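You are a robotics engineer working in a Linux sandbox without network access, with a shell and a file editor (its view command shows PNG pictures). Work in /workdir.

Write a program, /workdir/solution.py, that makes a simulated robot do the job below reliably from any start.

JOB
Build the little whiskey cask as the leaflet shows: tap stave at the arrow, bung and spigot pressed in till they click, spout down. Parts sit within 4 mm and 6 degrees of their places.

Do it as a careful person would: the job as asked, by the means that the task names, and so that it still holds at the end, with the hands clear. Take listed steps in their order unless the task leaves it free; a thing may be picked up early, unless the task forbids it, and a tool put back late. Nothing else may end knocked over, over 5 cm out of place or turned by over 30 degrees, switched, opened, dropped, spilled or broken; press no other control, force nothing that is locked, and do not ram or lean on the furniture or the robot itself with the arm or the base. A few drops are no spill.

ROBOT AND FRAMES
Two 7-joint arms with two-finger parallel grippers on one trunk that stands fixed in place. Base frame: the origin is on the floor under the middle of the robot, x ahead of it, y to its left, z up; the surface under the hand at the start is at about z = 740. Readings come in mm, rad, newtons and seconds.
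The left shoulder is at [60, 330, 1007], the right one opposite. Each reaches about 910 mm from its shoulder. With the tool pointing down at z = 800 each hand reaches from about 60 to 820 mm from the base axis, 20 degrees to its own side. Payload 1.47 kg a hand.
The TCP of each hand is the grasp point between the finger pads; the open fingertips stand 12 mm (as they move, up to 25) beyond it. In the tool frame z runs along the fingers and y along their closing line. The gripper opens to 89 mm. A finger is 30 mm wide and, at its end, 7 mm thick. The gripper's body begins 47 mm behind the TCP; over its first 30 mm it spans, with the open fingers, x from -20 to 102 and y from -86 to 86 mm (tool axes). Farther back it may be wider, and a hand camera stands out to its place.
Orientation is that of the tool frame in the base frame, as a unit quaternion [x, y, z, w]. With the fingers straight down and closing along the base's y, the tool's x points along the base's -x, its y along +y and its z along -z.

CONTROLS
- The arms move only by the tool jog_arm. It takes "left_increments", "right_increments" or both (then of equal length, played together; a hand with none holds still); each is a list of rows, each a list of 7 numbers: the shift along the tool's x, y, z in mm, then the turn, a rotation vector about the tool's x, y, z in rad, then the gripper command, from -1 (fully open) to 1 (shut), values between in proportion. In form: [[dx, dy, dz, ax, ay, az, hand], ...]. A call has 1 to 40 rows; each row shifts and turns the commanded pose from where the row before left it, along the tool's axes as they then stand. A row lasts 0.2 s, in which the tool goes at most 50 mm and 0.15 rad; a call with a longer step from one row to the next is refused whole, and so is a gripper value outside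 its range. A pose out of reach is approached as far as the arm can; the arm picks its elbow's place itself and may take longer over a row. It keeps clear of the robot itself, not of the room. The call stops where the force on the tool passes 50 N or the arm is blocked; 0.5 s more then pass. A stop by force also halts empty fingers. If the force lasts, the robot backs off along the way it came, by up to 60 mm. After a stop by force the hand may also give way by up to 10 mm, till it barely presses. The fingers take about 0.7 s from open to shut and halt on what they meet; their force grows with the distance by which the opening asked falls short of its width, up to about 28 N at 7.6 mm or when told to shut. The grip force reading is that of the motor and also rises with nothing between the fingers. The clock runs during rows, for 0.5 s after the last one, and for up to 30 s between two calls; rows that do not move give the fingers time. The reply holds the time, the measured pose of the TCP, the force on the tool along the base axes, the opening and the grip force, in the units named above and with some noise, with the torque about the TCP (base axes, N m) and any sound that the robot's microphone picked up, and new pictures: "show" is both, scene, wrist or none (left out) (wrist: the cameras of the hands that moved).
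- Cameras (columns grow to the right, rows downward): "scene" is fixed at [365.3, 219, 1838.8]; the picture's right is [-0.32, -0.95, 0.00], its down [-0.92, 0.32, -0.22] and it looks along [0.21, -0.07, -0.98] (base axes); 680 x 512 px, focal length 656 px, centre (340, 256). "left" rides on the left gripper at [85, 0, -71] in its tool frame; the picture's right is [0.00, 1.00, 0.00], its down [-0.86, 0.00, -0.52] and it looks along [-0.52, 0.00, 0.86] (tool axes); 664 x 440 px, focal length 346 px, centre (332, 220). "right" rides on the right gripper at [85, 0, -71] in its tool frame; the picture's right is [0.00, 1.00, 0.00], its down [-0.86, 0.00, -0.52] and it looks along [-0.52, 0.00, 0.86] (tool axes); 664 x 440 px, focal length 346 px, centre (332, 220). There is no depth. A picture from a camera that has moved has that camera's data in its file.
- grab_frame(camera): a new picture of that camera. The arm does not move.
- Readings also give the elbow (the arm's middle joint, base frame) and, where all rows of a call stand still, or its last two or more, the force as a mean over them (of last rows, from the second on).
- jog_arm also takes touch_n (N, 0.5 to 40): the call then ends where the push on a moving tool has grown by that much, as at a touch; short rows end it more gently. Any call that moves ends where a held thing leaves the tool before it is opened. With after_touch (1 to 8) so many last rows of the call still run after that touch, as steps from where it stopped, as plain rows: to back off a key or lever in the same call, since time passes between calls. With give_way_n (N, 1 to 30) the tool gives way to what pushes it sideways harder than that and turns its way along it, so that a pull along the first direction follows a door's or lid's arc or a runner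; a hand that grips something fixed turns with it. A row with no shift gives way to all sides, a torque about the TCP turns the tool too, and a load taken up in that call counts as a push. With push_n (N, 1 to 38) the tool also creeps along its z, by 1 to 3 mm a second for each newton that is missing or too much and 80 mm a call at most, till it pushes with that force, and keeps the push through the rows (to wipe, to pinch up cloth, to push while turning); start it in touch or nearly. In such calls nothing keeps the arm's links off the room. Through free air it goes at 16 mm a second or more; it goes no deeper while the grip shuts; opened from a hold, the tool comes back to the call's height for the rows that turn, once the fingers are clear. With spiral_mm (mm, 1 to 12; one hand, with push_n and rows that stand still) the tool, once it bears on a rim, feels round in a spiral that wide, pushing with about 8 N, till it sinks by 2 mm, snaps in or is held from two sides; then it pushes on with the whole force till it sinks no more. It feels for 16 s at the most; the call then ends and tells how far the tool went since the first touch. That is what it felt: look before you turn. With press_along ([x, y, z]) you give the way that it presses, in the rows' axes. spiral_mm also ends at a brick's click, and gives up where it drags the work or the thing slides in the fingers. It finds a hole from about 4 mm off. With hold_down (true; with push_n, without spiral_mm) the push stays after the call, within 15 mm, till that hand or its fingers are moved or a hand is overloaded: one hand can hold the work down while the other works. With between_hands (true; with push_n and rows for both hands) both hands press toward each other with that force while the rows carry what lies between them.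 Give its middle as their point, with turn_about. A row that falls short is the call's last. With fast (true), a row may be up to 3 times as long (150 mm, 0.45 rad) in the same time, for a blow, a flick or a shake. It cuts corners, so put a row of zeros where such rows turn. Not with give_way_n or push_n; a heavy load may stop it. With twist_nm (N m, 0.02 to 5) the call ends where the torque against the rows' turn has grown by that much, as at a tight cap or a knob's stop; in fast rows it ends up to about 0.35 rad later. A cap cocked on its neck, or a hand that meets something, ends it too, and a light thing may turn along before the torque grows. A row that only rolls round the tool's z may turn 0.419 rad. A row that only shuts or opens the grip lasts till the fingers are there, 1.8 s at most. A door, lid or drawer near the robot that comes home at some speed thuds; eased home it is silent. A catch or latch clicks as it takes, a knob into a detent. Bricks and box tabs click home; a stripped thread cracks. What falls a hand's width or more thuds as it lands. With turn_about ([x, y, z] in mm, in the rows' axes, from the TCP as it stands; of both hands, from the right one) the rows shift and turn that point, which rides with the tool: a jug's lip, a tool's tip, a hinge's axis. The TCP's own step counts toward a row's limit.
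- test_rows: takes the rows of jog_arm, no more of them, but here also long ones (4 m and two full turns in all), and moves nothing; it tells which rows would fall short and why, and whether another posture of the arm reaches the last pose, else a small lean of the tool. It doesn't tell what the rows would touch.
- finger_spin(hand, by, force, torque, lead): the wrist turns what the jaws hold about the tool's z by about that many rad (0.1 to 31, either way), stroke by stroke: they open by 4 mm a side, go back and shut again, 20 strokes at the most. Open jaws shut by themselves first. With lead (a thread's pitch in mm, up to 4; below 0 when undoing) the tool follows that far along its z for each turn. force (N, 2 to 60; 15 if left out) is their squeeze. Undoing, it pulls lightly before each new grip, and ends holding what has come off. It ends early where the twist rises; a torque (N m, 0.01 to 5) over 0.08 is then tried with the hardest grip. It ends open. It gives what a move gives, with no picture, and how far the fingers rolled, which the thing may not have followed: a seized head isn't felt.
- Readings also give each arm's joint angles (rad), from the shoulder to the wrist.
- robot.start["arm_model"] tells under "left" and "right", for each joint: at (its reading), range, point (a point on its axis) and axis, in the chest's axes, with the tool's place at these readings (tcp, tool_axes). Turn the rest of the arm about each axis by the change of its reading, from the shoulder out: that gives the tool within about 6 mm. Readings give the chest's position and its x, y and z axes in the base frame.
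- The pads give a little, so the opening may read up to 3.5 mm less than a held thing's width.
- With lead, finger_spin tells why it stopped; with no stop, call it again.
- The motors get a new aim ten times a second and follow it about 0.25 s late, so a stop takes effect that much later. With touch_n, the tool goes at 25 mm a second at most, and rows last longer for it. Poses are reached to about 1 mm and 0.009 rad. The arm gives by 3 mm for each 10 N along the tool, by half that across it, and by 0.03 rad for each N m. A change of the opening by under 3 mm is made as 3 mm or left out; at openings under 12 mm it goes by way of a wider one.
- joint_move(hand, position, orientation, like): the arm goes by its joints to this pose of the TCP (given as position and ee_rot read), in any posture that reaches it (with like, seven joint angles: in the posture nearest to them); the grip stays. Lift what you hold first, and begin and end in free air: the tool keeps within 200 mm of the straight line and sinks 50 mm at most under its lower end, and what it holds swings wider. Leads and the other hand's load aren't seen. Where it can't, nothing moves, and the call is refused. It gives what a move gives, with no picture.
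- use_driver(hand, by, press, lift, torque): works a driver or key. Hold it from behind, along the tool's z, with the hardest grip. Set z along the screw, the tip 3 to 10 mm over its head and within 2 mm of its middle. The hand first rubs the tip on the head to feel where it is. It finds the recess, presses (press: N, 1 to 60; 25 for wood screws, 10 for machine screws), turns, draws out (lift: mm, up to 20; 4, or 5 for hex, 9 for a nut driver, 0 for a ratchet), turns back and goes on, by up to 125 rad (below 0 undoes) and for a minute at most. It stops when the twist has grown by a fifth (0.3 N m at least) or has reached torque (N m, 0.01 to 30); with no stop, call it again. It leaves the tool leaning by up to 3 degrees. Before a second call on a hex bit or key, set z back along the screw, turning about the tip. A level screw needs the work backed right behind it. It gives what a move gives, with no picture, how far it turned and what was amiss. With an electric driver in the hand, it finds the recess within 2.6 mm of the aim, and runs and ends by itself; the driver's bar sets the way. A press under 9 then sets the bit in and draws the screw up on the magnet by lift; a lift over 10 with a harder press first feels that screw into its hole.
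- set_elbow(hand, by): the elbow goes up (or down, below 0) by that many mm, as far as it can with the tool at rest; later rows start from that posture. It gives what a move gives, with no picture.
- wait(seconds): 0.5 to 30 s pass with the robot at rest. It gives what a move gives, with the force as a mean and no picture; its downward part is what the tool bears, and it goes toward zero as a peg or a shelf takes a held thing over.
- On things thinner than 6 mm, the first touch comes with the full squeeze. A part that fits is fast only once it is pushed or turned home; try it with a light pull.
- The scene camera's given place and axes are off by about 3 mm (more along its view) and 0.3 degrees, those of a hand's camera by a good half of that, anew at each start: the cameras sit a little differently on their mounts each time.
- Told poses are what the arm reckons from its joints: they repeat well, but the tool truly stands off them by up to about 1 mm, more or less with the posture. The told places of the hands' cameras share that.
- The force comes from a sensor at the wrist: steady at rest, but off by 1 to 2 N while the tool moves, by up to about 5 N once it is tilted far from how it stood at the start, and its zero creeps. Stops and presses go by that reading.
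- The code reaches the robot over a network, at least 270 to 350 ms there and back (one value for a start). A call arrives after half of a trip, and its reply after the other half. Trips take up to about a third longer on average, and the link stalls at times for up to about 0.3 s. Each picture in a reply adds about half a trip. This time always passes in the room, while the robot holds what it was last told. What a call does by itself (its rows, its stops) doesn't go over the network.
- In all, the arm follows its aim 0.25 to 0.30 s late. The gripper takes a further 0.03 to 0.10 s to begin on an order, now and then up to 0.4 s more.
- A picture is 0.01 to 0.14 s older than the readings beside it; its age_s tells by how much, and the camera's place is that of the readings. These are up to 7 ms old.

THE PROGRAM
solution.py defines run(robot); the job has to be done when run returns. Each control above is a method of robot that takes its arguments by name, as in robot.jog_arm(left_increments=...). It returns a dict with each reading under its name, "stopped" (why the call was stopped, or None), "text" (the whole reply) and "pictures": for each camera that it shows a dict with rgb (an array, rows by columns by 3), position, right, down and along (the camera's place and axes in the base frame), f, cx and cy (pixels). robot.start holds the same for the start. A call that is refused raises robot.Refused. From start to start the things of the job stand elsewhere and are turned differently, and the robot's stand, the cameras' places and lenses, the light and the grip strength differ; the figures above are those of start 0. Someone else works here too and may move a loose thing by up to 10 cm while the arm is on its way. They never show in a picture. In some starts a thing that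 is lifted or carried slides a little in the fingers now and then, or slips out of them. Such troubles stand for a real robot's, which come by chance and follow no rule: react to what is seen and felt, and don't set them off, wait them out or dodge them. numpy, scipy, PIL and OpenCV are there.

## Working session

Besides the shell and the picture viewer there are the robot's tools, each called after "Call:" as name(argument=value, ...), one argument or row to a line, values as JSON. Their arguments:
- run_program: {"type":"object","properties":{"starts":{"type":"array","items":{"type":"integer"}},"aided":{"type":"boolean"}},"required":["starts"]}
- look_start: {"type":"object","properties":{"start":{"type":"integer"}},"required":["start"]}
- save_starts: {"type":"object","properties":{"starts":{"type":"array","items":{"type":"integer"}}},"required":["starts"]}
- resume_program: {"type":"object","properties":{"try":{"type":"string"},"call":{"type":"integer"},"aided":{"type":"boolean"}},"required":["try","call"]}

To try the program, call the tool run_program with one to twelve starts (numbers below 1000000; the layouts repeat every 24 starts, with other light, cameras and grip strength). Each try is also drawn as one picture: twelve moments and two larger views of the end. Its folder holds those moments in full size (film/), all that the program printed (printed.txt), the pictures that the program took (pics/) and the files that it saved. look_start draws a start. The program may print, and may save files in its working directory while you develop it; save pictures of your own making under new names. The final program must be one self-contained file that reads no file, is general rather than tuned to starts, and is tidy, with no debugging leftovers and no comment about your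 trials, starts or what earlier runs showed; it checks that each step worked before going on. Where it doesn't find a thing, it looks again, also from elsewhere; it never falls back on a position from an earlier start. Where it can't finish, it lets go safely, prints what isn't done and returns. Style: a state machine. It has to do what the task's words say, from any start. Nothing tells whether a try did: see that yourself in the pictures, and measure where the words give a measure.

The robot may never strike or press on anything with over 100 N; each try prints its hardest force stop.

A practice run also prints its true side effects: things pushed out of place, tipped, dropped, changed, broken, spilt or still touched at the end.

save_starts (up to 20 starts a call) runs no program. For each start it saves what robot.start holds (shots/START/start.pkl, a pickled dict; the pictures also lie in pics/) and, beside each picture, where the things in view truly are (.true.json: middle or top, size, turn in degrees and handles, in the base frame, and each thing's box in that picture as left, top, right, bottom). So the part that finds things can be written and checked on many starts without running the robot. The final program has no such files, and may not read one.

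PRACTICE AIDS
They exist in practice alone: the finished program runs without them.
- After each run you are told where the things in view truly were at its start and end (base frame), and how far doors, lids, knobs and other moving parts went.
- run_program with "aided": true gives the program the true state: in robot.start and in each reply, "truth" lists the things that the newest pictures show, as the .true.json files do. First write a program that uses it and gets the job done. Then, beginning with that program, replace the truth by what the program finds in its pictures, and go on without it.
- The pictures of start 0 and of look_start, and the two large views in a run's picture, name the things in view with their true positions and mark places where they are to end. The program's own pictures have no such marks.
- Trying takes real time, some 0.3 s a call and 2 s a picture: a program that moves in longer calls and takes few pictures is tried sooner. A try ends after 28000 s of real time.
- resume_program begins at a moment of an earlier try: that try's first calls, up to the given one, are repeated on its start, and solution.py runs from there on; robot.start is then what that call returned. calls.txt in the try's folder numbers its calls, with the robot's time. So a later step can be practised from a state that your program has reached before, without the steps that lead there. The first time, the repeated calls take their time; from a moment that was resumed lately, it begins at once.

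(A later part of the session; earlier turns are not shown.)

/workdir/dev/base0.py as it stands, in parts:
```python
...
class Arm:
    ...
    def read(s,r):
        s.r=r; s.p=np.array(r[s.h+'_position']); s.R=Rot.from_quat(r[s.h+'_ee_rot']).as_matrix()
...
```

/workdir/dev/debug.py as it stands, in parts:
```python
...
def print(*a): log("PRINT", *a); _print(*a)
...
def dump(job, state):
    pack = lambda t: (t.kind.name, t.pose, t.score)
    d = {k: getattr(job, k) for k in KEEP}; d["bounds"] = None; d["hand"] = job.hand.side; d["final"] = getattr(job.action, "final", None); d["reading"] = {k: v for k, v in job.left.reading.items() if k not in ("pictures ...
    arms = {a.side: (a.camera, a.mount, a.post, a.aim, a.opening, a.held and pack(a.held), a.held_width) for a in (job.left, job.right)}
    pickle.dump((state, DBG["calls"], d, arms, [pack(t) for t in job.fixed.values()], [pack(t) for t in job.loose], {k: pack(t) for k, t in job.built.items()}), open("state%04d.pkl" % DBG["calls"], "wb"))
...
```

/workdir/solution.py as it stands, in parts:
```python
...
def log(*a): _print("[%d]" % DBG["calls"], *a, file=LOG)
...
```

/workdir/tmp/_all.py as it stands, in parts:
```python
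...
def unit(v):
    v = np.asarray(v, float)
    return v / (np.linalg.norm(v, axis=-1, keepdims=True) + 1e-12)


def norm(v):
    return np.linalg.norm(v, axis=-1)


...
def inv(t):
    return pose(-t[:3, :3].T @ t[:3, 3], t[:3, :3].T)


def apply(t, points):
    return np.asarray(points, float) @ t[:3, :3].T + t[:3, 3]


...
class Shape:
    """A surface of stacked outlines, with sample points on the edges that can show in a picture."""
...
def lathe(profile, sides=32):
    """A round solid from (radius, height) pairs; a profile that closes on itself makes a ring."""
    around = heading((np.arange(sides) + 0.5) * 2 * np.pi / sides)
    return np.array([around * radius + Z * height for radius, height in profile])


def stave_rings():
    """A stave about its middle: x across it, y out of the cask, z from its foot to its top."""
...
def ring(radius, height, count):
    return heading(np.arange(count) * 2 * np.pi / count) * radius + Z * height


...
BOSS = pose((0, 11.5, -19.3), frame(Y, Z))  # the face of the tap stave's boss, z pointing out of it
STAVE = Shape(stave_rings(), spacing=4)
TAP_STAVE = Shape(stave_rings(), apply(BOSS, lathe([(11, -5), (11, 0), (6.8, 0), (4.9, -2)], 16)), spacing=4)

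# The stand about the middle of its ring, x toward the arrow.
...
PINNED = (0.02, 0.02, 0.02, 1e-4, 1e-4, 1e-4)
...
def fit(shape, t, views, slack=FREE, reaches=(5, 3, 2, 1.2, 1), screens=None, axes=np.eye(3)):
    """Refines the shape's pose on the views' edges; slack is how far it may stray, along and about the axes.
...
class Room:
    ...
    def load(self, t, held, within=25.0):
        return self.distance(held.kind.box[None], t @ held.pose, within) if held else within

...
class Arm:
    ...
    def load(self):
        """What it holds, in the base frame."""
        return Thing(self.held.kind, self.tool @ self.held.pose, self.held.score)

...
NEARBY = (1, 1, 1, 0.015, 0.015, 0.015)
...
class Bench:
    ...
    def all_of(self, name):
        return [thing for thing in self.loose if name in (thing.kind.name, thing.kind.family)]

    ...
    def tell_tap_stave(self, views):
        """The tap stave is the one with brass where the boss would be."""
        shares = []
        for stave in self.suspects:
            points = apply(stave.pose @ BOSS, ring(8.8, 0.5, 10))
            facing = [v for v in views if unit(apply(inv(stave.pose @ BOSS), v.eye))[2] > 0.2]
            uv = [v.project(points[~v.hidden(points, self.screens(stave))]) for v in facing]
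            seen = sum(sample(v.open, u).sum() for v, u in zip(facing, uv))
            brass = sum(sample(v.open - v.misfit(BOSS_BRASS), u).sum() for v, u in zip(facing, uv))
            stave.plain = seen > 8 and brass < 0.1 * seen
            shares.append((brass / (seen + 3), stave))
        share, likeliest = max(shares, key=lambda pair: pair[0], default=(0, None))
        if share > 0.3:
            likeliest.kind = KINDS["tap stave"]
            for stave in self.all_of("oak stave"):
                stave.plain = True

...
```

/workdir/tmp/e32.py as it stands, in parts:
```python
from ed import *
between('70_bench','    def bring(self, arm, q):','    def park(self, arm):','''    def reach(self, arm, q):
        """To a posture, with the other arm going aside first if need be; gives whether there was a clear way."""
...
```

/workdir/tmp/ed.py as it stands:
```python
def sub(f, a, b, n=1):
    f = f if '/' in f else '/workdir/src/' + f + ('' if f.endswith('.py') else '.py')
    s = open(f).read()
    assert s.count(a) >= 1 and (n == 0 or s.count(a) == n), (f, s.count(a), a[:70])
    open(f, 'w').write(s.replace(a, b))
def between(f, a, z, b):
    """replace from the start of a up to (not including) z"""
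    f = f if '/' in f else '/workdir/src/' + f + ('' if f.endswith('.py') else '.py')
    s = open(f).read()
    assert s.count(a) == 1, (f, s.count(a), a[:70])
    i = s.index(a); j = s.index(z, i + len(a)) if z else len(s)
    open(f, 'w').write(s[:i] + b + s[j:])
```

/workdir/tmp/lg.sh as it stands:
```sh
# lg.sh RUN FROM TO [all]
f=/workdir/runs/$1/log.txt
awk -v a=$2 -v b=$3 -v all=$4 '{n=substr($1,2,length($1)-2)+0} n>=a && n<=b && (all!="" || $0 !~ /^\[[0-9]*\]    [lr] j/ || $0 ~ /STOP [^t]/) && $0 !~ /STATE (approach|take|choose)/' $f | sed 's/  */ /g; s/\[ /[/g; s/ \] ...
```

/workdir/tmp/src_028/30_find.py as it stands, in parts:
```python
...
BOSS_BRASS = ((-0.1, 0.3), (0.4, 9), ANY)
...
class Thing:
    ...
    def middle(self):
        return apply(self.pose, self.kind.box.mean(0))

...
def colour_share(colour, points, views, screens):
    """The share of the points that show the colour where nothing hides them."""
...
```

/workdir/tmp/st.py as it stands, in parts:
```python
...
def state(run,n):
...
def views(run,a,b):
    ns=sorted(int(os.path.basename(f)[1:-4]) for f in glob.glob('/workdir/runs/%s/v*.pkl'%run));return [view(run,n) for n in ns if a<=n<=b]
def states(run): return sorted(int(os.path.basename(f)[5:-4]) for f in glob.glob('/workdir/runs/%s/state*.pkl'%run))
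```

```bash
cd /workdir/tmp; grep -n "def colour_share" -A10 ../src/30_find.py; cat > e33.py <<'EOF'
from ed import *
sub('10_shapes','''STAVE = Shape(stave_rings(), spacing=4)
TAP_STAVE = Shape(stave_rings(), apply(BOSS, lathe([(11, -5), (11, 0), (6.8, 0), (4.9, -2)], 16)), spacing=4)
''','''BOSS_RINGS = apply(BOSS, lathe([(11, -5), (11, 0), (6.8, 0), (4.9, -2)], 16))
BARE_BOSS = Shape(BOSS_RINGS, spacing=2)
STAVE = Shape(stave_rings(), spacing=4)
TAP_STAVE = Shape(stave_rings(), BOSS_RINGS, spacing=4)
''')
between('70_bench','''        """The tap stave is the one with brass''','''            likeliest.kind = ''','''        """The tap stave is the one with round edges and brass where the boss would be."""
        signs = []
        for stave in self.suspects:
            screens, facing = self.screens(stave), [v for v in views if unit(apply(inv(stave.pose @ BOSS), v.eye))[2] > 0.2]
            t = fit(STAVE, stave.pose, facing, NEARBY, screens=screens)[0]
            _, edges, shown = fit(BARE_BOSS, t, facing, PINNED, (1,), screens)
            sign = edges * shown / (shown + 3) + 0.5 * colour_share(BOSS_BRASS, apply(t @ BOSS, ring(8.8, 0.5, 10)), facing, screens)
            stave.plain = shown > 40 and sign < 0.45
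            signs.append((sign, stave))
        sign, likeliest = max(signs, key=lambda pair: pair[0], default=(0, None))
        if sign > 0.68:
''')
EOF
python3 e33.py; cat > t35.py <<'EOF'
from st import *
import re
def sign(j,stave,views):
    screens, facing = j.screens(stave), [v for v in views if unit(apply(inv(stave.pose @ BOSS), v.eye))[2] > 0.2]
    t = fit(STAVE, stave.pose, facing, NEARBY, screens=screens)[0]
    _, edges, shown = fit(BARE_BOSS, t, facing, PINNED, (1,), screens)
    return edges * shown / (shown + 3), colour_share(BOSS_BRASS, apply(t @ BOSS, ring(8.8, 0.5, 10)), facing, screens), shown
out=[]
for run in sys.argv[2:]:
    ns=states(run)
    if not ns: continue
    n=ns[0]
    j,_=state(run,n);V=views(run,max(0,n-25) if n>60 else 0,n)
    for v in V: v.pose=v.told@getattr(j,v.d['side']).mount
    take=[int(m) for m in re.findall(r'\[(\d+)\] TAKE',open('/workdir/runs/%s/log.txt'%run).read()) if int(m)>n][0]
    W=views(run,n+1,take)
    for st in j.all_of('stave'):
        out.append((run,'survey',st.kind.name,st.middle.round().tolist(),*sign(j,st,V)))
        for v in W:
            if norm(v.eye-st.middle)<300: out.append((run,'close',st.kind.name,st.middle.round().tolist(),*sign(j,st,[v])))
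pickle.dump(out,open(sys.argv[1],'wb'))
EOF
R=$(cd ../runs; ls -d 026_* 027_* 028_* 029_*); A=$(echo "$R" | awk 'NR%2'); B=$(echo "$R" | awk 'NR%2==0'); (timeout 550 python3 t35.py ra.pkl $A & sleep 5; timeout 550 python3 t35.py rb.pkl $B; wait) 2>&1 | tail -5
python3 - <<'EOF'
import pickle,numpy as np
R=pickle.load(open('ra.pkl','rb'))+pickle.load(open('rb.pkl','rb'))
for w in('survey','close'):
    for k in('tap stave','oak stave'):
        L=sorted([r for r in R if r[1]==w and r[2]==k and r[6]>0],key=lambda r:(r[4]+.5*r[5])*(1 if k[0]=='t' else -1))
        print(w,k,len(L))
        for r in L[:7]: print('   %.2f edge %.2f col %.2f shown %.0f'%(r[4]+.5*r[5],*r[4:]),r[0],r[3])
EOF
```

```text
288:def colour_share(colour, points, views, screens):
289-    """The share of the points that show the colour where nothing hides them."""
290-    misfit = seen = 0.0
291-    for v in views:
292-        uv = v.project(points[~v.hidden(points, screens)])
293-        misfit += sample(v.misfit(colour), uv).sum()
294-        seen += sample(v.open, uv).sum()
295-    return 1 - (misfit + 0.5) / (seen + 0.5)
296-
297-
298-def refined(kind, t, views, screens, slack=None, axes=np.eye(3), tint=0.0):
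survey tap stave 22
   0.92 edge 0.61 col 0.64 shown 110 026_start426 [652.0, 423.0, 808.0]
   0.95 edge 0.68 col 0.53 shown 110 027_start443 [557.0, 456.0, 808.0]
   0.98 edge 0.71 col 0.54 shown 110 026_start428 [452.0, 349.0, 808.0]
   1.00 edge 0.60 col 0.80 shown 55 027_start440 [567.0, 308.0, 807.0]
   1.04 edge 0.73 col 0.62 shown 110 027_start450 [653.0, 424.0, 807.0]
   1.06 edge 0.65 col 0.82 shown 55 026_start408 [541.0, 461.0, 809.0]
   1.07 edge 0.67 col 0.79 shown 111 026_start429 [565.0, 356.0, 808.0]
survey oak stave 83
   0.71 edge 0.59 col 0.24 shown 55 026_start412 [423.0, 366.0, 808.0]
   0.49 edge 0.49 col 0.00 shown 220 029_start473 [728.0, 358.0, 809.0]
   0.44 edge 0.44 col 0.00 shown 221 028_start468 [648.0, 213.0, 809.0]
   0.43 edge 0.24 col 0.39 shown 220 029_start465 [617.0, 232.0, 808.0]
   0.42 edge 0.27 col 0.29 shown 216 028_start457 [619.0, 220.0, 808.0]
   0.37 edge 0.37 col 0.00 shown 55 026_start408 [508.0, 322.0, 807.0]
   0.36 edge 0.36 col 0.00 shown 220 029_start460 [565.0, 526.0, 749.0]
close tap stave 0
close oak stave 43
   0.40 edge 0.17 col 0.45 shown 54 027_start443 [599.0, 475.0, 803.0]
   0.31 edge 0.31 col 0.00 shown 55 026_start431 [647.0, 334.0, 808.0]
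   0.31 edge 0.31 col 0.00 shown 54 027_start455 [648.0, 334.0, 808.0]
   0.30 edge 0.30 col 0.00 shown 54 026_start431 [647.0, 334.0, 808.0]
   0.28 edge 0.28 col 0.00 shown 55 027_start447 [647.0, 334.0, 808.0]
   0.28 edge 0.28 col 0.00 shown 42 029_start465 [647.0, 287.0, 809.0]
   0.27 edge 0.27 col 0.00 shown 54 027_start442 [647.0, 359.0, 807.0]
```

```bash
cd /workdir/tmp; cat > t36.py <<'EOF'
from st import *
import re
exec(open('t35.py').read().split('out=[]')[0].split('import re')[1])
for run in sys.argv[1:]:
    takes=[int(m) for m in re.findall(r'\[(\d+)\] TAKE',open('/workdir/runs/%s/log.txt'%run).read())]
    for n in states(run):
        j,s=state(run,n)
        if s!='choose' or not j.suspects or not [t for t in takes if t>n]: continue
        W=views(run,n+1,[t for t in takes if t>n][0])
        for st in j.all_of('stave'):
            for v in W:
                e,c,sh=sign(j,st,[v])
                if e+.5*c>.4: print(run,n,st.middle.round(),'tilt %.0f dist %.0f  %.2f edge %.2f col %.2f shown %.0f'%(np.degrees(st.tilt),norm(v.eye-st.middle),e+.5*c,e,c,sh))
EOF
timeout 500 python3 t36.py 028_start459 029_start460 029_start472 029_start473 029_start475 029_start476; W=120 bash lg.sh 028_start459 62 97 | grep -v "0\.[0-9]* \[.*tilt [0-9]*$" | head
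```

```text
029_start460 129 [340. 360. 803.] tilt 1 dist 229  1.13 edge 0.66 col 0.95 shown 54
029_start460 129 [340. 360. 803.] tilt 1 dist 231  1.19 edge 0.71 col 0.95 shown 55
029_start472 198 [339. 280. 803.] tilt 1 dist 230  1.10 edge 0.62 col 0.95 shown 54
029_start472 198 [339. 280. 803.] tilt 1 dist 231  1.11 edge 0.64 col 0.95 shown 54
029_start473 159 [359. 341. 803.] tilt 0 dist 224  1.13 edge 0.66 col 0.95 shown 54
029_start473 159 [359. 341. 803.] tilt 0 dist 226  1.11 edge 0.63 col 0.95 shown 55
029_start473 234 [360. 340. 803.] tilt 0 dist 224  1.12 edge 0.64 col 0.95 shown 54
029_start475 199 [420. 223. 803.] tilt 1 dist 222  0.89 edge 0.44 col 0.92 shown 56
029_start475 199 [420. 223. 803.] tilt 1 dist 229  0.91 edge 0.44 col 0.94 shown 56
029_start476 130 [361. 259. 803.] tilt 0 dist 227  1.14 edge 0.66 col 0.95 shown 54
029_start476 130 [361. 259. 803.] tilt 0 dist 229  1.16 edge 0.69 col 0.95 shown 55
[65] refit oak stave True 0.72 [630.1 151.6 772.4] tilt 68.6 [-0.6 0.1 0.3 0.1 -0.2 0.2] ERR [-0.9 -0.4 -0.6]
[65] TAKE left oak stave [630. 152. 772.] tilt 69 cost 4.7 final 0 width 45.3 open 61.3 at [0. -8.6 -0.2] way [0. 0.97 -
[71] feel left -0.4
[74] STATE set_down built 0 real 407
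[81] load 0.63 [0.5 -0.3 -0.5 -1.1 0.5 0.9] ERR [-0.5 -0.1 -0.]
[84] load 0.61 [-0.4 -0.2 0.3 -0.6 -0.2 0.1] ERR [-1.3 -0.8 -0.1]
[87] feel left 1.4
[91] refit oak stave True 0.63 [418.8 299.9 802.6] tilt 0.5 [-1.1 0.6 -0.5 -0.6 0.1 0.] ERR [-1.2 -0.1 0.6]
[97] refit tap stave True 0.73 [565.6 356.7 808.3] tilt 0.3 [-0.2 0.3 0. -0. 0. 0.8] ERR [-0.4 -0.3 0.3]
[97] TAKE left tap stave [566. 357. 808.] tilt 0 cost 1.7 final 1 width 11.5 open 27.5 at [0. -2.7 60.4] way [0. 0. -1.]
```

```bash
cd /workdir; python3 dev/build.py; awk '{ if (length($0)>140) print FILENAME": "FNR": "length($0) }' solution.py; awk '{ if (length($0)>120) n++ } END {print n, "lines over 120"}' solution.py; python3 - <<'EOF'
import ast,re,collections
src=open('/workdir/solution.py').read();tree=ast.parse(src)
words=collections.Counter(re.findall(r'[A-Za-z_]\w*',src))
names=set()
for n in ast.walk(tree):
    if isinstance(n,(ast.FunctionDef,ast.ClassDef)): names.add(n.name)
    elif isinstance(n,ast.Name) and isinstance(n.ctx,ast.Store): names.add(n.id)
    elif isinstance(n,ast.Attribute) and isinstance(n.ctx,ast.Store): names.add(n.attr)
    elif isinstance(n,ast.alias): names.add(n.asname or n.name)
    elif isinstance(n,ast.arg): names.add(n.arg)
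print('used once:',[n for n in names if words[n]<2])
for f in ast.walk(tree):
    if isinstance(f,ast.FunctionDef):
        st={n.id for n in ast.walk(f) if isinstance(n,ast.Name) and isinstance(n.ctx,ast.Store)}|{a.arg for a in f.args.args}
        ld={n.id for n in ast.walk(f) if isinstance(n,ast.Name) and isinstance(n.ctx,ast.Load)}
        u=st-ld-{'_','self'}
        if u: print(f.name,u)
EOF
grep -n "open(\|truth\|debug\|start [0-9]\|TODO" solution.py; cat src/00_head.py | head -50; sed -n 76,287p src/30_find.py
```

```text
2795 lines
solution.py: 599: 142
solution.py: 1495: 156
solution.py: 1754: 147
solution.py: 2049: 142
solution.py: 2169: 141
109 lines over 120
used once: ['set_spigot', 'set_head', 'RIM', 'run', 'set_bung', 'set_hoop', 'set_stave']
"""Builds the little whiskey cask: staves, hoops, head, bung and spigot, in the leaflet's order.

Lengths are in mm, angles in rad, poses are 4 x 4 matrices in the robot's base frame.
"""
import functools
import heapq
import itertools

import cv2
import numpy as np
from scipy import ndimage
from scipy.linalg import block_diag
from scipy.spatial import cKDTree
from scipy.spatial.transform import Rotation

TABLE = 740.0
X, Y, Z = np.eye(3)
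SAME = np.eye(4)


# ---------------------------------------------------------------- geometry

def unit(v):
    v = np.asarray(v, float)
    return v / (np.linalg.norm(v, axis=-1, keepdims=True) + 1e-12)


def norm(v):
    return np.linalg.norm(v, axis=-1)


def rad(degrees):
    return np.radians(degrees)


def about(axis, angle):
    """Rotation matrices about the x (0), y (1) or z (2) axis."""
    angle = np.asarray(angle, float)
    m = np.zeros(angle.shape + (3, 3))
    i, j = (axis + 1) % 3, (axis + 2) % 3
    m[..., axis, axis] = 1
    m[..., i, i] = m[..., j, j] = np.cos(angle)
    m[..., j, i] = np.sin(angle)
    m[..., i, j] = -np.sin(angle)
    return m


def pose(p=(0, 0, 0), r=None):
    t = np.eye(4)
    t[:3, 3] = p

    @property
    def tilt(self):
        return np.arccos(np.clip(self.pose[2, 2], -1, 1))


def surface_points(quads, spacing):
    points = []
    for a, b, c, d in quads:
        u, v = grid(*(np.linspace(0, 1, int(length / spacing) + 2)
                      for length in (max(norm(b - a), norm(c - d)), max(norm(d - a), norm(c - b))))).T[..., None]
        points.append((a + (b - a) * u) * (1 - v) + (d + (c - d) * u) * v)
    return thinned(np.concatenate(points), spacing / 2)


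def thinned(points, cell):
    return points[np.unique(np.floor(points / cell).astype(np.int64) @ (1, 4099, 4099 ** 2), return_index=True)[1]]


def quads_of(things):
    return np.concatenate([np.zeros((0, 4, 3))] + [thing.quads for thing in things])


def hoop_kind(name, radius, colour):
    return Kind(name, Shape(hoop_rings(radius), spacing=7), Shape(hoop_rings(radius, 16), spacing=25), colour,
                ring(radius - 1.2, 6.3, 12), cell=3.0)


def stave_kind(name, shape):
    return Kind(name, shape, Shape(block((-20.5, 20.5), (-7.5, 3.5), (-62.5, 62.5)), spacing=18), OAK,
                grid((-13, 13), [-2], (-54, 54, 0, -27, 27)),
                rests=[pose(8.5 * Z, about(0, np.pi / 2)), pose(6 * Z, about(0, -np.pi / 2)), pose(65 * Z)],
                flips=(SAME, turn(1, np.pi), pose(-4 * Y) @ turn(2, np.pi), pose(-4 * Y) @ turn(0, np.pi)))


KINDS = {kind.name: kind for kind in (
    Kind("stand", STAND, Shape(block((-69, 94), (-69, 69), (10, 11)), lathe([(45.9, 41), (45.9, 41.6)], 8), spacing=16), GREY,
         np.r_[grid((-60, 60, 84), (-58, 58), [11]), ring(55, 38, 6)], flips=QUARTERS, loose=False, cell=6.0),
    Kind("rack", RACK, Shape(block((-100, 100), (-106, 106), (5, 6)),
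                             *(block((x - 11, x + 11), (y - 26, y + 26), (20, 21)) for x, y in SOCKETS), spacing=30), UMBER,
         grid((-88, 88, -40, 40), (-94, 94, -30, 30), [6]), flips=QUARTERS, loose=False, cell=6.0),
    Kind("holder", HOLDER, Shape(block((-29.5, 29.5), (-49.5, 49.5), (4, 5)), lathe([(8.5, 21), (8.5, 22)], 8) - 28 * Y, spacing=10),
         UMBER, grid((-23, 23), (-43, 43, 0), [5]), flips=(SAME, turn(2, np.pi)), loose=False),
    Kind("leaflet", LEAFLET, LEAFLET, PAPER,
         [(-96 + 0.581 * (z - 4), y, z) for z in (9, 70, 130) for y in (-204, 204, 0)],
         flips=[pose(by * Y) for by in range(-108, 109, 9)], loose=False, cell=6.0),
    stave_kind("oak stave", STAVE),
    stave_kind("tap stave", TAP_STAVE),
    hoop_kind("iron hoop", 60.5, IRON),
    hoop_kind("copper hoop", 57.8, COPPER),
    hoop_kind("brass hoop", 55.2, BRASS),
    Kind("head", HEAD, Shape(lathe([(52.4, 9), (52.4, 14), (15.9, 14), (15.9, 28.3), (8, 28.3), (8, 25)], 12), spacing=27), PALE_OAK,
         np.r_[ring(43, 11, 8), ring(13, 12, 3)], rests=[SAME, pose(28.3 * Z, about(0, np.pi))], flips=(SAME, pose(22 * Z) @ turn(0, np.pi))),
    Kind("bung", BUNG, Shape(lathe([(7.4, -13.5), (7.4, 0), (11.7, 0), (11.7, 14)], 8), spacing=7), WALNUT,
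         np.r_[ring(8, 4, 3), ring(-8, 10, 3)],
         rests=[pose(11.7 * Z, about(0, np.pi / 2)), pose(15 * Z, about(0, np.pi)), pose(22 * Z)],
         flips=(SAME, turn(0, np.pi), pose(14 * Z) @ turn(0, np.pi)), cell=2.5),
    Kind("spigot", SPIGOT, Shape(block((-27, 0), (-7.3, 7.3), (-7.2, 7.2)), block((0, 17), (-3.6, 3.6), (-3.6, 3.6)),
                                 block((-26, -5), (-2.7, 2.7), (14, 21)), spacing=7), BRASS,
         [(-22, 0, 0), (12, 0, 0), (-5, 4, -2), (-5, -4, -2), (-20, 4, -2), (-20, -4, -2)],
         rests=[pose(35 * Z), pose(7.8 * Z, about(0, np.pi / 2)), pose(7.8 * Z, about(0, -np.pi / 2))],
         flips=[turn(0, k * np.pi / 2) for k in range(4)], cell=2.5),
)}


class Hull:
    """The cells of a box that have the kind's colour in all views in which no known stave hides them."""

    def __init__(self, kind, views, low, high, known=(), crowded=False):
        self.low, self.cell, self.crowded = np.asarray(low, np.float32), kind.cell, crowded
        self.count = np.ceil((np.asarray(high) - low) / self.cell).astype(int) + 1
        self.values, layers = np.zeros(self.count, np.float32), [self.layers(kind, v, known) for v in views]
        for first in range(0, self.count[0], 16):
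            index = np.indices((min(16, self.count[0] - first), *self.count[1:]), np.int16).reshape(3, -1).T + np.int16((first, 0, 0))
            doubt, seen = np.zeros((2, len(index)), np.float32)
            for v, image in zip(views, layers):
                cells = self.low + index * np.float32(self.cell)
                values = sample(image, v.project(cells))
                values *= values[:, 2:] * norm(cells - v.eye.astype(np.float32))[:, None] < 1
                keep = doubt + values[:, 0] < 2.5
                index, doubt, seen = index[keep], (doubt + values[:, 0])[keep], (seen + values[:, 1])[keep]
            self.values[tuple(index.T)] = np.exp(-doubt * 3 / np.clip(seen, 1, 4)) * (seen > min(2, len(views)) - 0.5)
        self.points = (self.low + np.argwhere(self.values > 0.6) * self.cell).astype(np.float32)
        self.explain(kind, views, known)

    @staticmethod
    def layers(kind, view, known):
        """For each pixel: what speaks against the colour, whether it shows the room, and one over the distance of a known stave."""
        misfit = cv2.erode(view.misfit(kind.colour), np.ones((3, 3), np.uint8))
        behind = np.zeros_like(misfit)
        for thing in sorted(known, key=lambda thing: -norm(thing.middle - view.eye)):
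            if thing.kind.family == "stave":
                behind[view.mask(thing.quads, 2)] = 1 / (norm(thing.middle - view.eye) + 35)
        return cv2.merge([misfit, view.open, behind])

    def explain(self, kind, views, known):
        """Keeps as points only the cells whose colour the known things don't account for in two views.

        With crowded, it drops only the cells that lie right at the known things.
        """
        if self.crowded:
            tree = cKDTree(np.concatenate([thing.dots for thing in known]))
            self.points = self.points[tree.query(self.points, distance_upper_bound=7)[0] > 6]
            return
        bare = np.zeros(len(self.points))
        cover = quads_of([thing for thing in known if thing.kind.name not in ("rack", "holder")])
        for v in views:
            own = (v.misfit(kind.colour) < 0.3) & (v.open > 0) & ~v.mask(cover, 3)
            bare += sample(own.astype(np.float32), v.project(self.points))
        self.points = self.points[bare > min(2, len(views)) - 0.5]

    def solid_points(self):
        """The points that lie in a lump of some size."""
        near = cKDTree(self.points).query_ball_point(self.points, 3 * self.cell, return_length=True)
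        return self.points[near > 60].astype(float)

    def at(self, points):
        index = np.round((points - self.low) / self.cell).astype(int)
        within = ((index >= 0) & (index < self.count)).all(-1)
        return self.values[tuple(np.clip(index, 0, self.count - 1).T)] * within


def seed_poses(kind, hull, random, count):
    """Random poses whose cores lie in the hull."""
    rests = kind.rests[random.integers(len(kind.rests), size=count)]
    r = about(2, random.uniform(-np.pi, np.pi, count)) @ rests[:, :3, :3]
    free = random.random(count) < 0.7 * kind.loose
    r[free] = Rotation.from_rotvec(random.normal(size=(free.sum(), 3)) * random.choice([0.15, 0.5, 1.5], (free.sum(), 1))
                                   ).as_matrix() @ r[free]
    r = r.astype(np.float32)
    p = hull.points[random.integers(len(hull.points), size=count)] + random.uniform(-0.5, 0.5, (count, 3)) * kind.cell
    p -= np.einsum("nij,nj->ni", r, kind.core[random.integers(len(kind.core), size=count)])
    p[~free, 2] = TABLE + rests[~free, 2, 3]
    lack = np.zeros(count)
    for k, point in enumerate(kind.core):
        lack += 1 - hull.at(p + r @ point)
        keep = lack < 0.7 + (0.2 if kind.loose else 0.55) * k
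        p, r, lack = p[keep], r[keep], lack[keep]
    return p.astype(np.float32), r, -lack


def merit(kind, p, r, views):
    """How well each of many poses matches the views, by rough outline and colour."""
    if len(p) > 1500:
        return np.concatenate([merit(kind, p[k:k + 1500], r[k:k + 1500], views) for k in range(0, len(p), 1500)])
    rough = kind.rough
    level = np.sum(rough.normals * rough.points, axis=2)[:, None]
    turned = r.transpose(0, 2, 1)
    points = p[:, None] + rough.points.astype(np.float32) @ turned
    ahead = points + rough.tangents.astype(np.float32) @ turned
    core = p[:, None] + kind.core @ turned
    edge, shown, misfit, seen = np.zeros((4, len(p)))
    for v in views:
        values = sample(cv2.merge([v.misfit(kind.colour), v.open]), v.project(core)).sum(1)
        misfit += values[:, 0]
        seen += values[:, 1]
        k = np.flatnonzero(values[:, 1] > 1)
        facing = np.einsum("nj,nji->ni", v.eye - p[k], r[k]) @ rough.normals.transpose(0, 2, 1) > level
        i, j = np.nonzero((facing[0] != facing[1]) & rough.convex)
        uv = v.project(points[k[i], j])
        along = v.project(ahead[k[i], j]) - uv
        weights = rough.weights[j] * sample(v.open, uv) * norm(along)
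        uv[:, 1] += v.size[1] * (np.round(bearing(along) * 8 / np.pi) % 8)
        edge += np.bincount(k[i], weights * sample(v.nearness, uv) / 255, len(p))
        shown += np.bincount(k[i], weights, len(p))
    sunk = np.maximum(0, TABLE - 3 - points[..., 2].min(1))
    return edge / (shown + 10) - 0.8 * (misfit + 1) / (seen + 1) - 0.03 * sunk


def best_apart(p, scores, cell, each, most):
    """The indices of the best scores, with at most so many in each cell of space."""
    order = np.argsort(-scores)
    keys = np.floor(p[order] / cell).astype(np.int64) @ (1, 4099, 4099 ** 2)
    by_cell = np.argsort(keys, kind="stable")
    rank = np.empty(len(p), int)
    rank[by_cell] = np.arange(len(p)) - np.searchsorted(keys[by_cell], keys[by_cell])
    return order[rank < each][:most]


def likely_poses(kind, views, hull, random, most):
    """The poses that a random search and some hill climbing leave over, best first."""
    count = int(np.clip(len(hull.points) * 100, 6e4, 5e5))
    p, r, scores = (np.concatenate(parts) for parts in zip(*(seed_poses(kind, hull, random, count // 6) for _ in range(6))))
    if not len(p):
        return []
    k = best_apart(p, scores, kind.size / 10, 40, 8000)
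    p, r, scores = p[k], r[k], merit(kind, p[k], r[k], views)
    freedom = np.array([1, 1, 1, 1, 1, 1] if kind.loose else [1, 1, 0, 0, 0, 1])
    for reach, kept in zip((4, 4, 3, 3, 2, 2, 1.5, 1.5, 1, 1), (300, 200, 150, 120, 100, 80, 70, 60, 60, 60)):
        k = best_apart(p, scores, kind.size / 8, 4, kept)
        p, r, scores = p[k], r[k], scores[k]
        steps = random.normal(size=(len(p), 14, 6)) * freedom * (random.random((len(p), 14, 6)) < 0.5)
        steps *= reach * min(1, kind.size / 70) * np.r_[1, 1, 1, [3 / kind.size] * 3]
        steps[:, 0] = 0
        p = (p[:, None] + steps[..., :3]).reshape(-1, 3).astype(np.float32)
        r = (Rotation.from_rotvec(steps[..., 3:].reshape(-1, 3)).as_matrix() @ np.repeat(r, 14, 0)).astype(np.float32)
        scores = merit(kind, p, r, views)
        k = scores.reshape(-1, 14).argmax(1) + 14 * np.arange(len(p) // 14)
        p, r, scores = p[k], r[k], scores[k]
    poses = []
    for k in np.argsort(-scores):
        t = pose(p[k], Rotation.from_matrix(r[k]).as_matrix())
        if len(poses) < most and all(gap(kind, t, other) > kind.size / 15 for other in poses):
            poses.append(t)
    return poses


def gap(kind, a, b):
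    """How far the kind's core at one pose is from its core at another, whichever way round."""
    return norm(apply(a, kind.core)[:, None] - apply(b, kind.core)).min(1).mean()
```

```bash
cd /workdir; cp -r src tmp/src_prewrap; grep -n "" src/*.py | awk -F: '{l=$0; sub(/^[^:]*:[^:]*:/,"",l); if (length(l)>120) {f=$1; sub(/src\//,"",f); print substr(f,1,2)":"$2":"l}}' | sed 's/:  */: /' 
```

```text
10:50: core = np.repeat([(x[1] - r, y[1] - r, 0), (x[0] + r, y[1] - r, 0), (x[0] + r, y[0] + r, 0), (x[1] - r, y[0] + r, 0)], 4, 0)
10:73: return np.array(block((x - 11, x + 11), (y - 26, y + 26), (6, 21)) + block((x - 7.3, x + 7.3), (y - 22.3, y + 22.3), (21, 6)))
10:98:HOLDER = Shape(block((-29.5, 29.5), (-49.5, 49.5), (0, 5)), lathe([(13.9, 5), (13.9, 22), (8.5, 22), (8.5, 5)], 20) - 28 * Y,
10:100:HEAD = Shape(lathe([(40, 0), (41, 8), (52.4, 8), (52.4, 14), (15.9, 14), (15.9, 28.3), (8.6, 28.3), (7.8, 26.5), (7.8, 0), (40, 0)]),
10:106: lathe([(2.5, 7.6), (2.5, 14)], 10) - 15.4 * X, lathe([(4.3, -23), (4.3, -7.6)], 10) - 21.4 * X, spacing=2.5)
20:54: """How much each pixel speaks against the colour: ranges of red, yellow, light, local contrast, and red beyond yellow."""
20:108: keep = (reach < 0) & (box.max(1) > uv.min(0, initial=1e9)).all(1) & (box.min(1) < uv.max(0, initial=-1e9)).all(1)
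20:154: slope = np.c_[normal * self.f, -np.sum(normal * (uv - self.centre), axis=1)] / depth[:, None] @ self.pose[:3, :3].T
20:218: """Finds how a hand's camera sits on its mount from views of one thing; gives the thing's pose, the mount and their merit.
20:225: fits = [calibrate(shape, t, views, shifted(mount, by), screens, slack) for by in [np.zeros(3), *ring(3.5, 0, 4)]]
30:112: Kind("stand", STAND, Shape(block((-69, 94), (-69, 69), (10, 11)), lathe([(45.9, 41), (45.9, 41.6)], 8), spacing=16), GREY,
30:115: *(block((x - 11, x + 11), (y - 26, y + 26), (20, 21)) for x, y in SOCKETS), spacing=30), UMBER,
30:117: Kind("holder", HOLDER, Shape(block((-29.5, 29.5), (-49.5, 49.5), (4, 5)), lathe([(8.5, 21), (8.5, 22)], 8) - 28 * Y, spacing=10),
30:127: Kind("head", HEAD, Shape(lathe([(52.4, 9), (52.4, 14), (15.9, 14), (15.9, 28.3), (8, 28.3), (8, 25)], 12), spacing=27), PALE_OAK,
30:128: np.r_[ring(43, 11, 8), ring(13, 12, 3)], rests=[SAME, pose(28.3 * Z, about(0, np.pi))], flips=(SAME, pose(22 * Z) @ turn(0, np.pi))),
30:149: index = np.indices((min(16, self.count[0] - first), *self.count[1:]), np.int16).reshape(3, -1).T + np.int16((first, 0, 0))
30:163: """For each pixel: what speaks against the colour, whether it shows the room, and one over the distance of a known stave."""
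30:203: r[free] = Rotation.from_rotvec(random.normal(size=(free.sum(), 3)) * random.choice([0.15, 0.5, 1.5], (free.sum(), 1))
30:258: p, r, scores = (np.concatenate(parts) for parts in zip(*(seed_poses(kind, hull, random, count // 6) for _ in range(6))))
30:305: thing.score = share * total / (total + 15) * min(1, tint + 1.15 * colour_share(kind.colour, thing.core, views, screens))
30:312: best = max((refined(kind, t @ flip, views, screens, tint=tint) for flip in kind.flips), key=lambda thing: thing.score)
30:341: tried = [refined(kind, t, views, quads_of(others)) for t in likely_poses(kind, views, hull, random, 6 + 2 * (most - len(found)))]
40:36: centres = [self.shoulder + (elbow - self.shoulder) * 0.7, elbow, (elbow + bend) / 2, knuckle, (knuckle + flange) / 2, flange]
40:82: found.append(np.stack([np.arctan2(s * top[:, 1, 2], s * top[:, 0, 2]), s * np.arccos(np.clip(top[:, 2, 2], -1, 1)),
40:83: np.arctan2(s * top[:, 2, 1], -s * top[:, 2, 0]), bend, np.arctan2(-end[:, 0, 1], end[:, 1, 1]),
40:173: least = min(within, (norm(out).min(1) - radii).min(), (apply(t, middle)[:, 2] - half @ np.abs(t[2, :3])).min() - floor)
40:203: return min(self.arm(chain, q), self.body(t, width), self.load(t, held), self.distance(finger_boxes(width), t, 25.0))
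50:27: return pose(self.reading[self.side + "_position"], Rotation.from_quat(self.reading[self.side + "_ee_rot"]).as_matrix())
50:64: (mine, radii), (theirs, more) = self.chain.balls(np.array(postures), True), self.other.chain.balls(self.other.q, True)
50:90: screens = [apply(self.tool, box_quads(self.boxes()[:11])), box_quads(cubes), apply(self.other.tool, box_quads(self.other.boxes()))]
50:99: rows = [[*step[:3, 3].tolist(), *Rotation.from_matrix(step[:3, :3]).as_rotvec().tolist(), grip] for step in steps]
50:101: # Each move lands a little off at random, so the commanded pose is reckoned and only eased toward the reading.
50:155: if len(way) > 1 and not stopped and apart(self.tool, way[-1])[0] > 4:  # the arm's give under a push took up some of the way
50:172: return all(room.whole(self.chain, path[k], width, self.held) > min(18, first - 1 + 3 * k, last - 1 + 3 * (len(path) - 1 - k))
50:190: ends = [[q for q in (end, self.raised(end, 70), self.raised(end, 150)) if q is not None] for end in (start, goal)]
50:213: """By the joints to a posture; in halves where the tool would stray far from the straight line, or finds no way."""
50:216: if norm(path - np.linspace(path[0], path[-1], 13)).max() > 150 or path[:, 2].min() < path[[0, -1], 2].min() - 35:
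50:219: orientation=Rotation.from_matrix(t[:3, :3]).as_quat().tolist(), like=goal.tolist())["stopped"]
50:292: t = pose(eye, frame(target - eye, np.cross(Z, target - eye) + 1e-3 * Y) @ about(2, roll)) @ inv(CAMERA)
60:39: return pinch(corner + 15.6 * edge * (1 if lean >= 0 else -1), np.cross(Z, ahead), np.sin(lean) * ahead - np.cos(lean) * Z,
60:44: return [Grasp(turn(2, 2 * np.pi * k / count) @ g.pose, g.width, g.cost, g.final) for g in grasps for k in range(count)]
60:54: for grasp in pinch((0, 2, height) + way * (12 / max(np.sin(lean), 0.5)), X, way, 44.0 - abs(height) / 14, cost):
60:56: grasps += [Grasp(turn(2, roll) @ grasp.pose, grasp.width, cost + 10 * abs(roll), False) for roll in rolls]
60:57: for face, height, depth in itertools.product((1, -1), (-44, -30), (0, -3, -6, -9, -12)):  # shallow, to lay down one that is upside down
60:78: grasps += [Grasp(turn(0, np.pi) @ g.pose, g.width, g.cost, False) for g in leaning(-6.7 * Z, Y, lean, 81.5, 2, False)]
60:98: """By the sides of its body, clear of the shank, to set it in; else by its sides, its ends or, lying, the ends of its handle."""
60:108: corner = -15.4 * X + (6.2 - 31.2 * np.cos(lean)) * ahead + (height + 14 * np.tan(lean) - 31.2 * np.sin(lean)) * Z
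60:138: askew = norm(np.maximum(0, np.maximum(patches[0].min(0) - patches[1].max(0), patches[1].min(0) - patches[0].max(0))))
60:140: if snag > 3 or askew > 2 + (grasp.width > 30) * grasp.width * abs(grasp.pose[1, 1]) * (kind.family == "stave") or not -7 < high - low - grasp.width < 3:
60:158: held = bite(thing.kind, Grasp(g, grasp.width, grasp.cost + 0.15 * grasp.final * apart(g, grasp.pose)[0], grasp.final))
60:272: pairs = [(apply(thing.pose, np.outer((middle - SPAN / 2, middle + SPAN / 2), Z)) - 7 * across * (across @ unit(shift)),
60:305: best = Slide(shift, motions[-1] @ thing.pose, cost + extra, q, above, [*poses, away], SPAN - 7, False)
60:322: stances = [(lean, turn(1, lean), opening) for lean in leans for opening in ((45.0,) if np.ptp(skin[:, 1]) > 80 else (0.0, 14.0))]
60:332: place = (back[:, 0].min() - RUN_UP - front[:, 0].max(), -(front[:, 1].min() + front[:, 1].max()) / 2, height)
60:334: if all(room.fingers(t, opening) > 1.5 for t in [tool, *line(tool, shifted(tool, shift + RUN_UP * way), 15)]):
60:347: own = min(box_distance(finger_boxes(opening), inv(thing.pose) @ t, thing.kind.skin.T, 3) for t in line(above, start, 8))
60:356: """For shifts of a lying thing in steps of 10 mm: how far it has to go on from there, round the things, to be well within reach."""
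60:367: """The slides that nothing bars: the cost of the grasp that each promises, its gain, its effort, and its turn, shift and manner.
60:375: touched = np.reshape([other.middle for other in room.things if other.kind.loose and touches(thing.skin[::2], other, 4).any()], (-1, 3))
60:377: tips = np.array([apply(g.pose, grid((-12, 12), (-g.width / 2 - 8, g.width / 2 + 8), [fingertip(g.width) - 7])) for g in grasps])
60:381: return lengths[tuple(np.round(shift[:2] / 10).astype(int) + 30)] + 6 * np.clip(25 - parts.query(points[::4])[0].min(), 0, 20)
60:384: """Whether it could end near the bench's edges, or a part that it touches, and so may take along, out of reach."""
60:388: return len(touched) and (angle or (norm((touched + shift - arm.chain.shoulder)[:, :2]) > np.maximum(750, away + 3)).any())
60:399: if (angle or shift.any()) and not strands(angle, shift) and all(((r.buried(path) > most).sum(1) <= 2).all() for r, most in leeway.items()):
60:402: fine = (arm.chain.slack(tools) > 12) & (tools[:, 2, 2] < -0.55) & (room.buried(apply(goal, tips)).max(1) < 0)
60:416: for slide in itertools.islice(feasible((promise + effort, move) for promise, _, effort, move in options if promise < np.inf), 12):
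60:419: return next(feasible((effort - gain / 10, move) for _, gain, effort, move in options if gain > least and norm(move[1]) > 30), None)
70:15:PLACES += [pose((GROOVE_FLOOR + height) * Z) for height in (69.3, 89.8, 111, 117, 145.3)] + [pose((62.6, 0, 67.2), HALF_TURN)]
70:38: self.bounds = np.r_[self.bounds, sheet([block((780, 1100), (-650, 750), [TABLE])[0], block((930, 1100), (-650, 750), [1010])[0]])]
70:85: return quads_of([thing for thing in self.things if thing not in shown] + [arm.load for arm in (self.left, self.right) if arm.held])
70:90: """A posture out of the other arm's way, high over the arm's own side of the bench; None if it is there, or there is none."""
70:93: return arm.posture(self.room(arm), pose((420, 430 * np.sign(arm.chain.shoulder[1]), 1030), frame(0.3 * X - Z, X)), near=0)[0]
70:122: q = arm.viewpoint(self.room(arm), self.room(arm, without, alone=True, bounded=False), np.asarray(target, float), eyes)
70:132: for angle, (rise, distance) in itertools.product(np.arange(8) * np.pi / 4, ((1.15, 215), (0.85, 230), (1.05, 290))):
70:153: views.append(self.look(arm, np.r_[aim, TABLE], [(eye + inward * by, by / 30) for by in (0, 25, 50, 90)], self.things))
70:170: self.fixed = {name: thing for name, thing in self.fixed.items() if name == "stand" or self.recheck(thing, views)}
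70:207: hull = Hull(KINDS["oak stave"], views, BENCH_LOW, BENCH_HIGH + tall * Z, self.things) if "oak stave" in missing else None
70:212: """Counts as built in what stands in its place; a stave is hard to find between its neighbours, so it is looked for right there."""
70:235: self.loose += find(KINDS[name], views, middle - (135, 135, 70), middle + (135, 135, 135), self.things, 1, 0.45, True)
70:246: screens, facing = self.screens(stave), [v for v in views if unit(apply(inv(stave.pose @ BOSS), v.eye))[2] > 0.2]
70:249: sign = edges * shown / (shown + 3) + 0.5 * colour_share(BOSS_BRASS, apply(t @ BOSS, ring(8.8, 0.5, 10)), facing, screens)
70:263: eyes = [(middle + 230 * way, 4 - 4 * way @ front) for way in ways if way @ front > 0.3 and stave in self.suspects]
70:275: sheet([block((foot, wall), (side - 450, side - 60), [TABLE])[0], block((foot + 150, wall), (side - 450, side - 60), [1005])[0]])])
70:316: new = refined(thing.kind, thing.pose, views, screens, np.minimum(NEARBY, thing.kind.slack).tolist(), tint=GLARE / 2)
70:341: seen = max((refined(stand.kind, t, views, screens) for t in (stand.pose, seen.pose)), key=lambda thing: thing.score)
70:354: proof = 0 if self.troubles % 2 else min(0.57, best.score + 0.16)  # of a slip; less is asked once something went wrong
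75:5:STANCES = {"stave": [(0, 0), (np.pi / 2, 4), (-np.pi / 2, 4)], "bung": [(np.pi / 2, 2), (-np.pi / 2, 2), (2.0, 4), (-2.0, 4)],
75:31: return [(2 * lean, [low @ pose((0, 55 * lean, 128)) @ foot @ turn(0, lean) @ inv(foot), low, place]) for lean in (0, 0.14, 0.28)]
75:65: for seat in sorted(every, key=lambda t: -min(arm.chain.slack(t @ turn(0, np.pi)), 120) - norm((t - self.stand)[:2, 3]) / 3):
75:74: ways = [(2, [shifted(seat, 45 * Z), seat]) for seat in self.seats(thing)] if thing.kind.family == "spigot" else []
75:75: for (place, cost, gap), (angle, extra) in itertools.product(self.free_spots(arm, thing), STANCES[thing.kind.family]):
75:98: return upright and norm((thing.middle - arm.chain.shoulder)[:2]) < 520 and norm((thing.middle - self.stand[:3, 3])[:2]) > 140
75:103: aside = -2.0 if kind.family == "stave" and (step - 1) % 8 in self.built and (step + 1) % 8 not in self.built else 0.0
75:113: best = best_grasp(arm, thing, [g for g in grasps_of(kind, aside) if down or g.final and due], room, finish, ceiling - balked)
75:131: for (extra, point, way), lean, spin, roll in itertools.product(targets, rad([0, 14, 28, 42, 56, 72, 86]), SPINS, SPINS[::3]):
75:139: options += [] if q is None else [(cost + extra + 3 * lean + 20 / gap + arm.shuns(tool), q, tool, way)]
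75:172: and not any(best_grasp(arm, thing, grasps_of(thing.kind), self.room(arm, [thing], cask, alone=True), lambda grasp: 0, 9)
75:181: and not propped_by(other, [t for t in self.things if t not in (stave, other)])] for stave in staves}
75:184: near = [other for other in self.loose if other not in wanted and any(norm(other.middle - t.middle) < 150 for t in wanted)]
75:185: rounds = [(self.plan_grasp, self.hemmed_in() if not self.built else []), (self.plan_grasp, free), (self.plan_grasp, upon),
75:187: (self.plan_grasp, near), (self.plan_any_grasp, wanted), (self.plan_slide, near), (self.plan_any_grasp, near),
75:189: return [[(planner, thing, thing.kind.name == STEPS[self.due]) for thing in things] for planner, things in rounds]
80:95: if other not in (thing, self.fixed["stand"]) and norm(other.middle - thing.middle) < 190 and not self.recheck(other, views):
80:135: """Lifts the load, and gives whether it came alone; a stave that leans in a socket is stood up first, or it jams there."""
80:142: for poses in (line(arm.aim, motion @ tool, 3) + line(motion @ tool, motion @ free, 6), line(motion @ free, lifted, 25)):
80:269: found = find(thing.kind, views, np.maximum(thing.middle - reach, BENCH_LOW), thing.middle + reach, self.things, 1, 0.5, True)
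80:370: """Pushes the bung or the spigot in with the fingertips till it clicks; one that won't is taken out and set anew."""
80:373: if self.troubles and (not self.refit(part, self.close_views(self.hand, part), 0.3) or self.misplaced(step, part)[0] > 16):
80:406: print("The cask is built." if not doubtful else "The cask is built, but these don't show clearly: " + ", ".join(doubtful))
```

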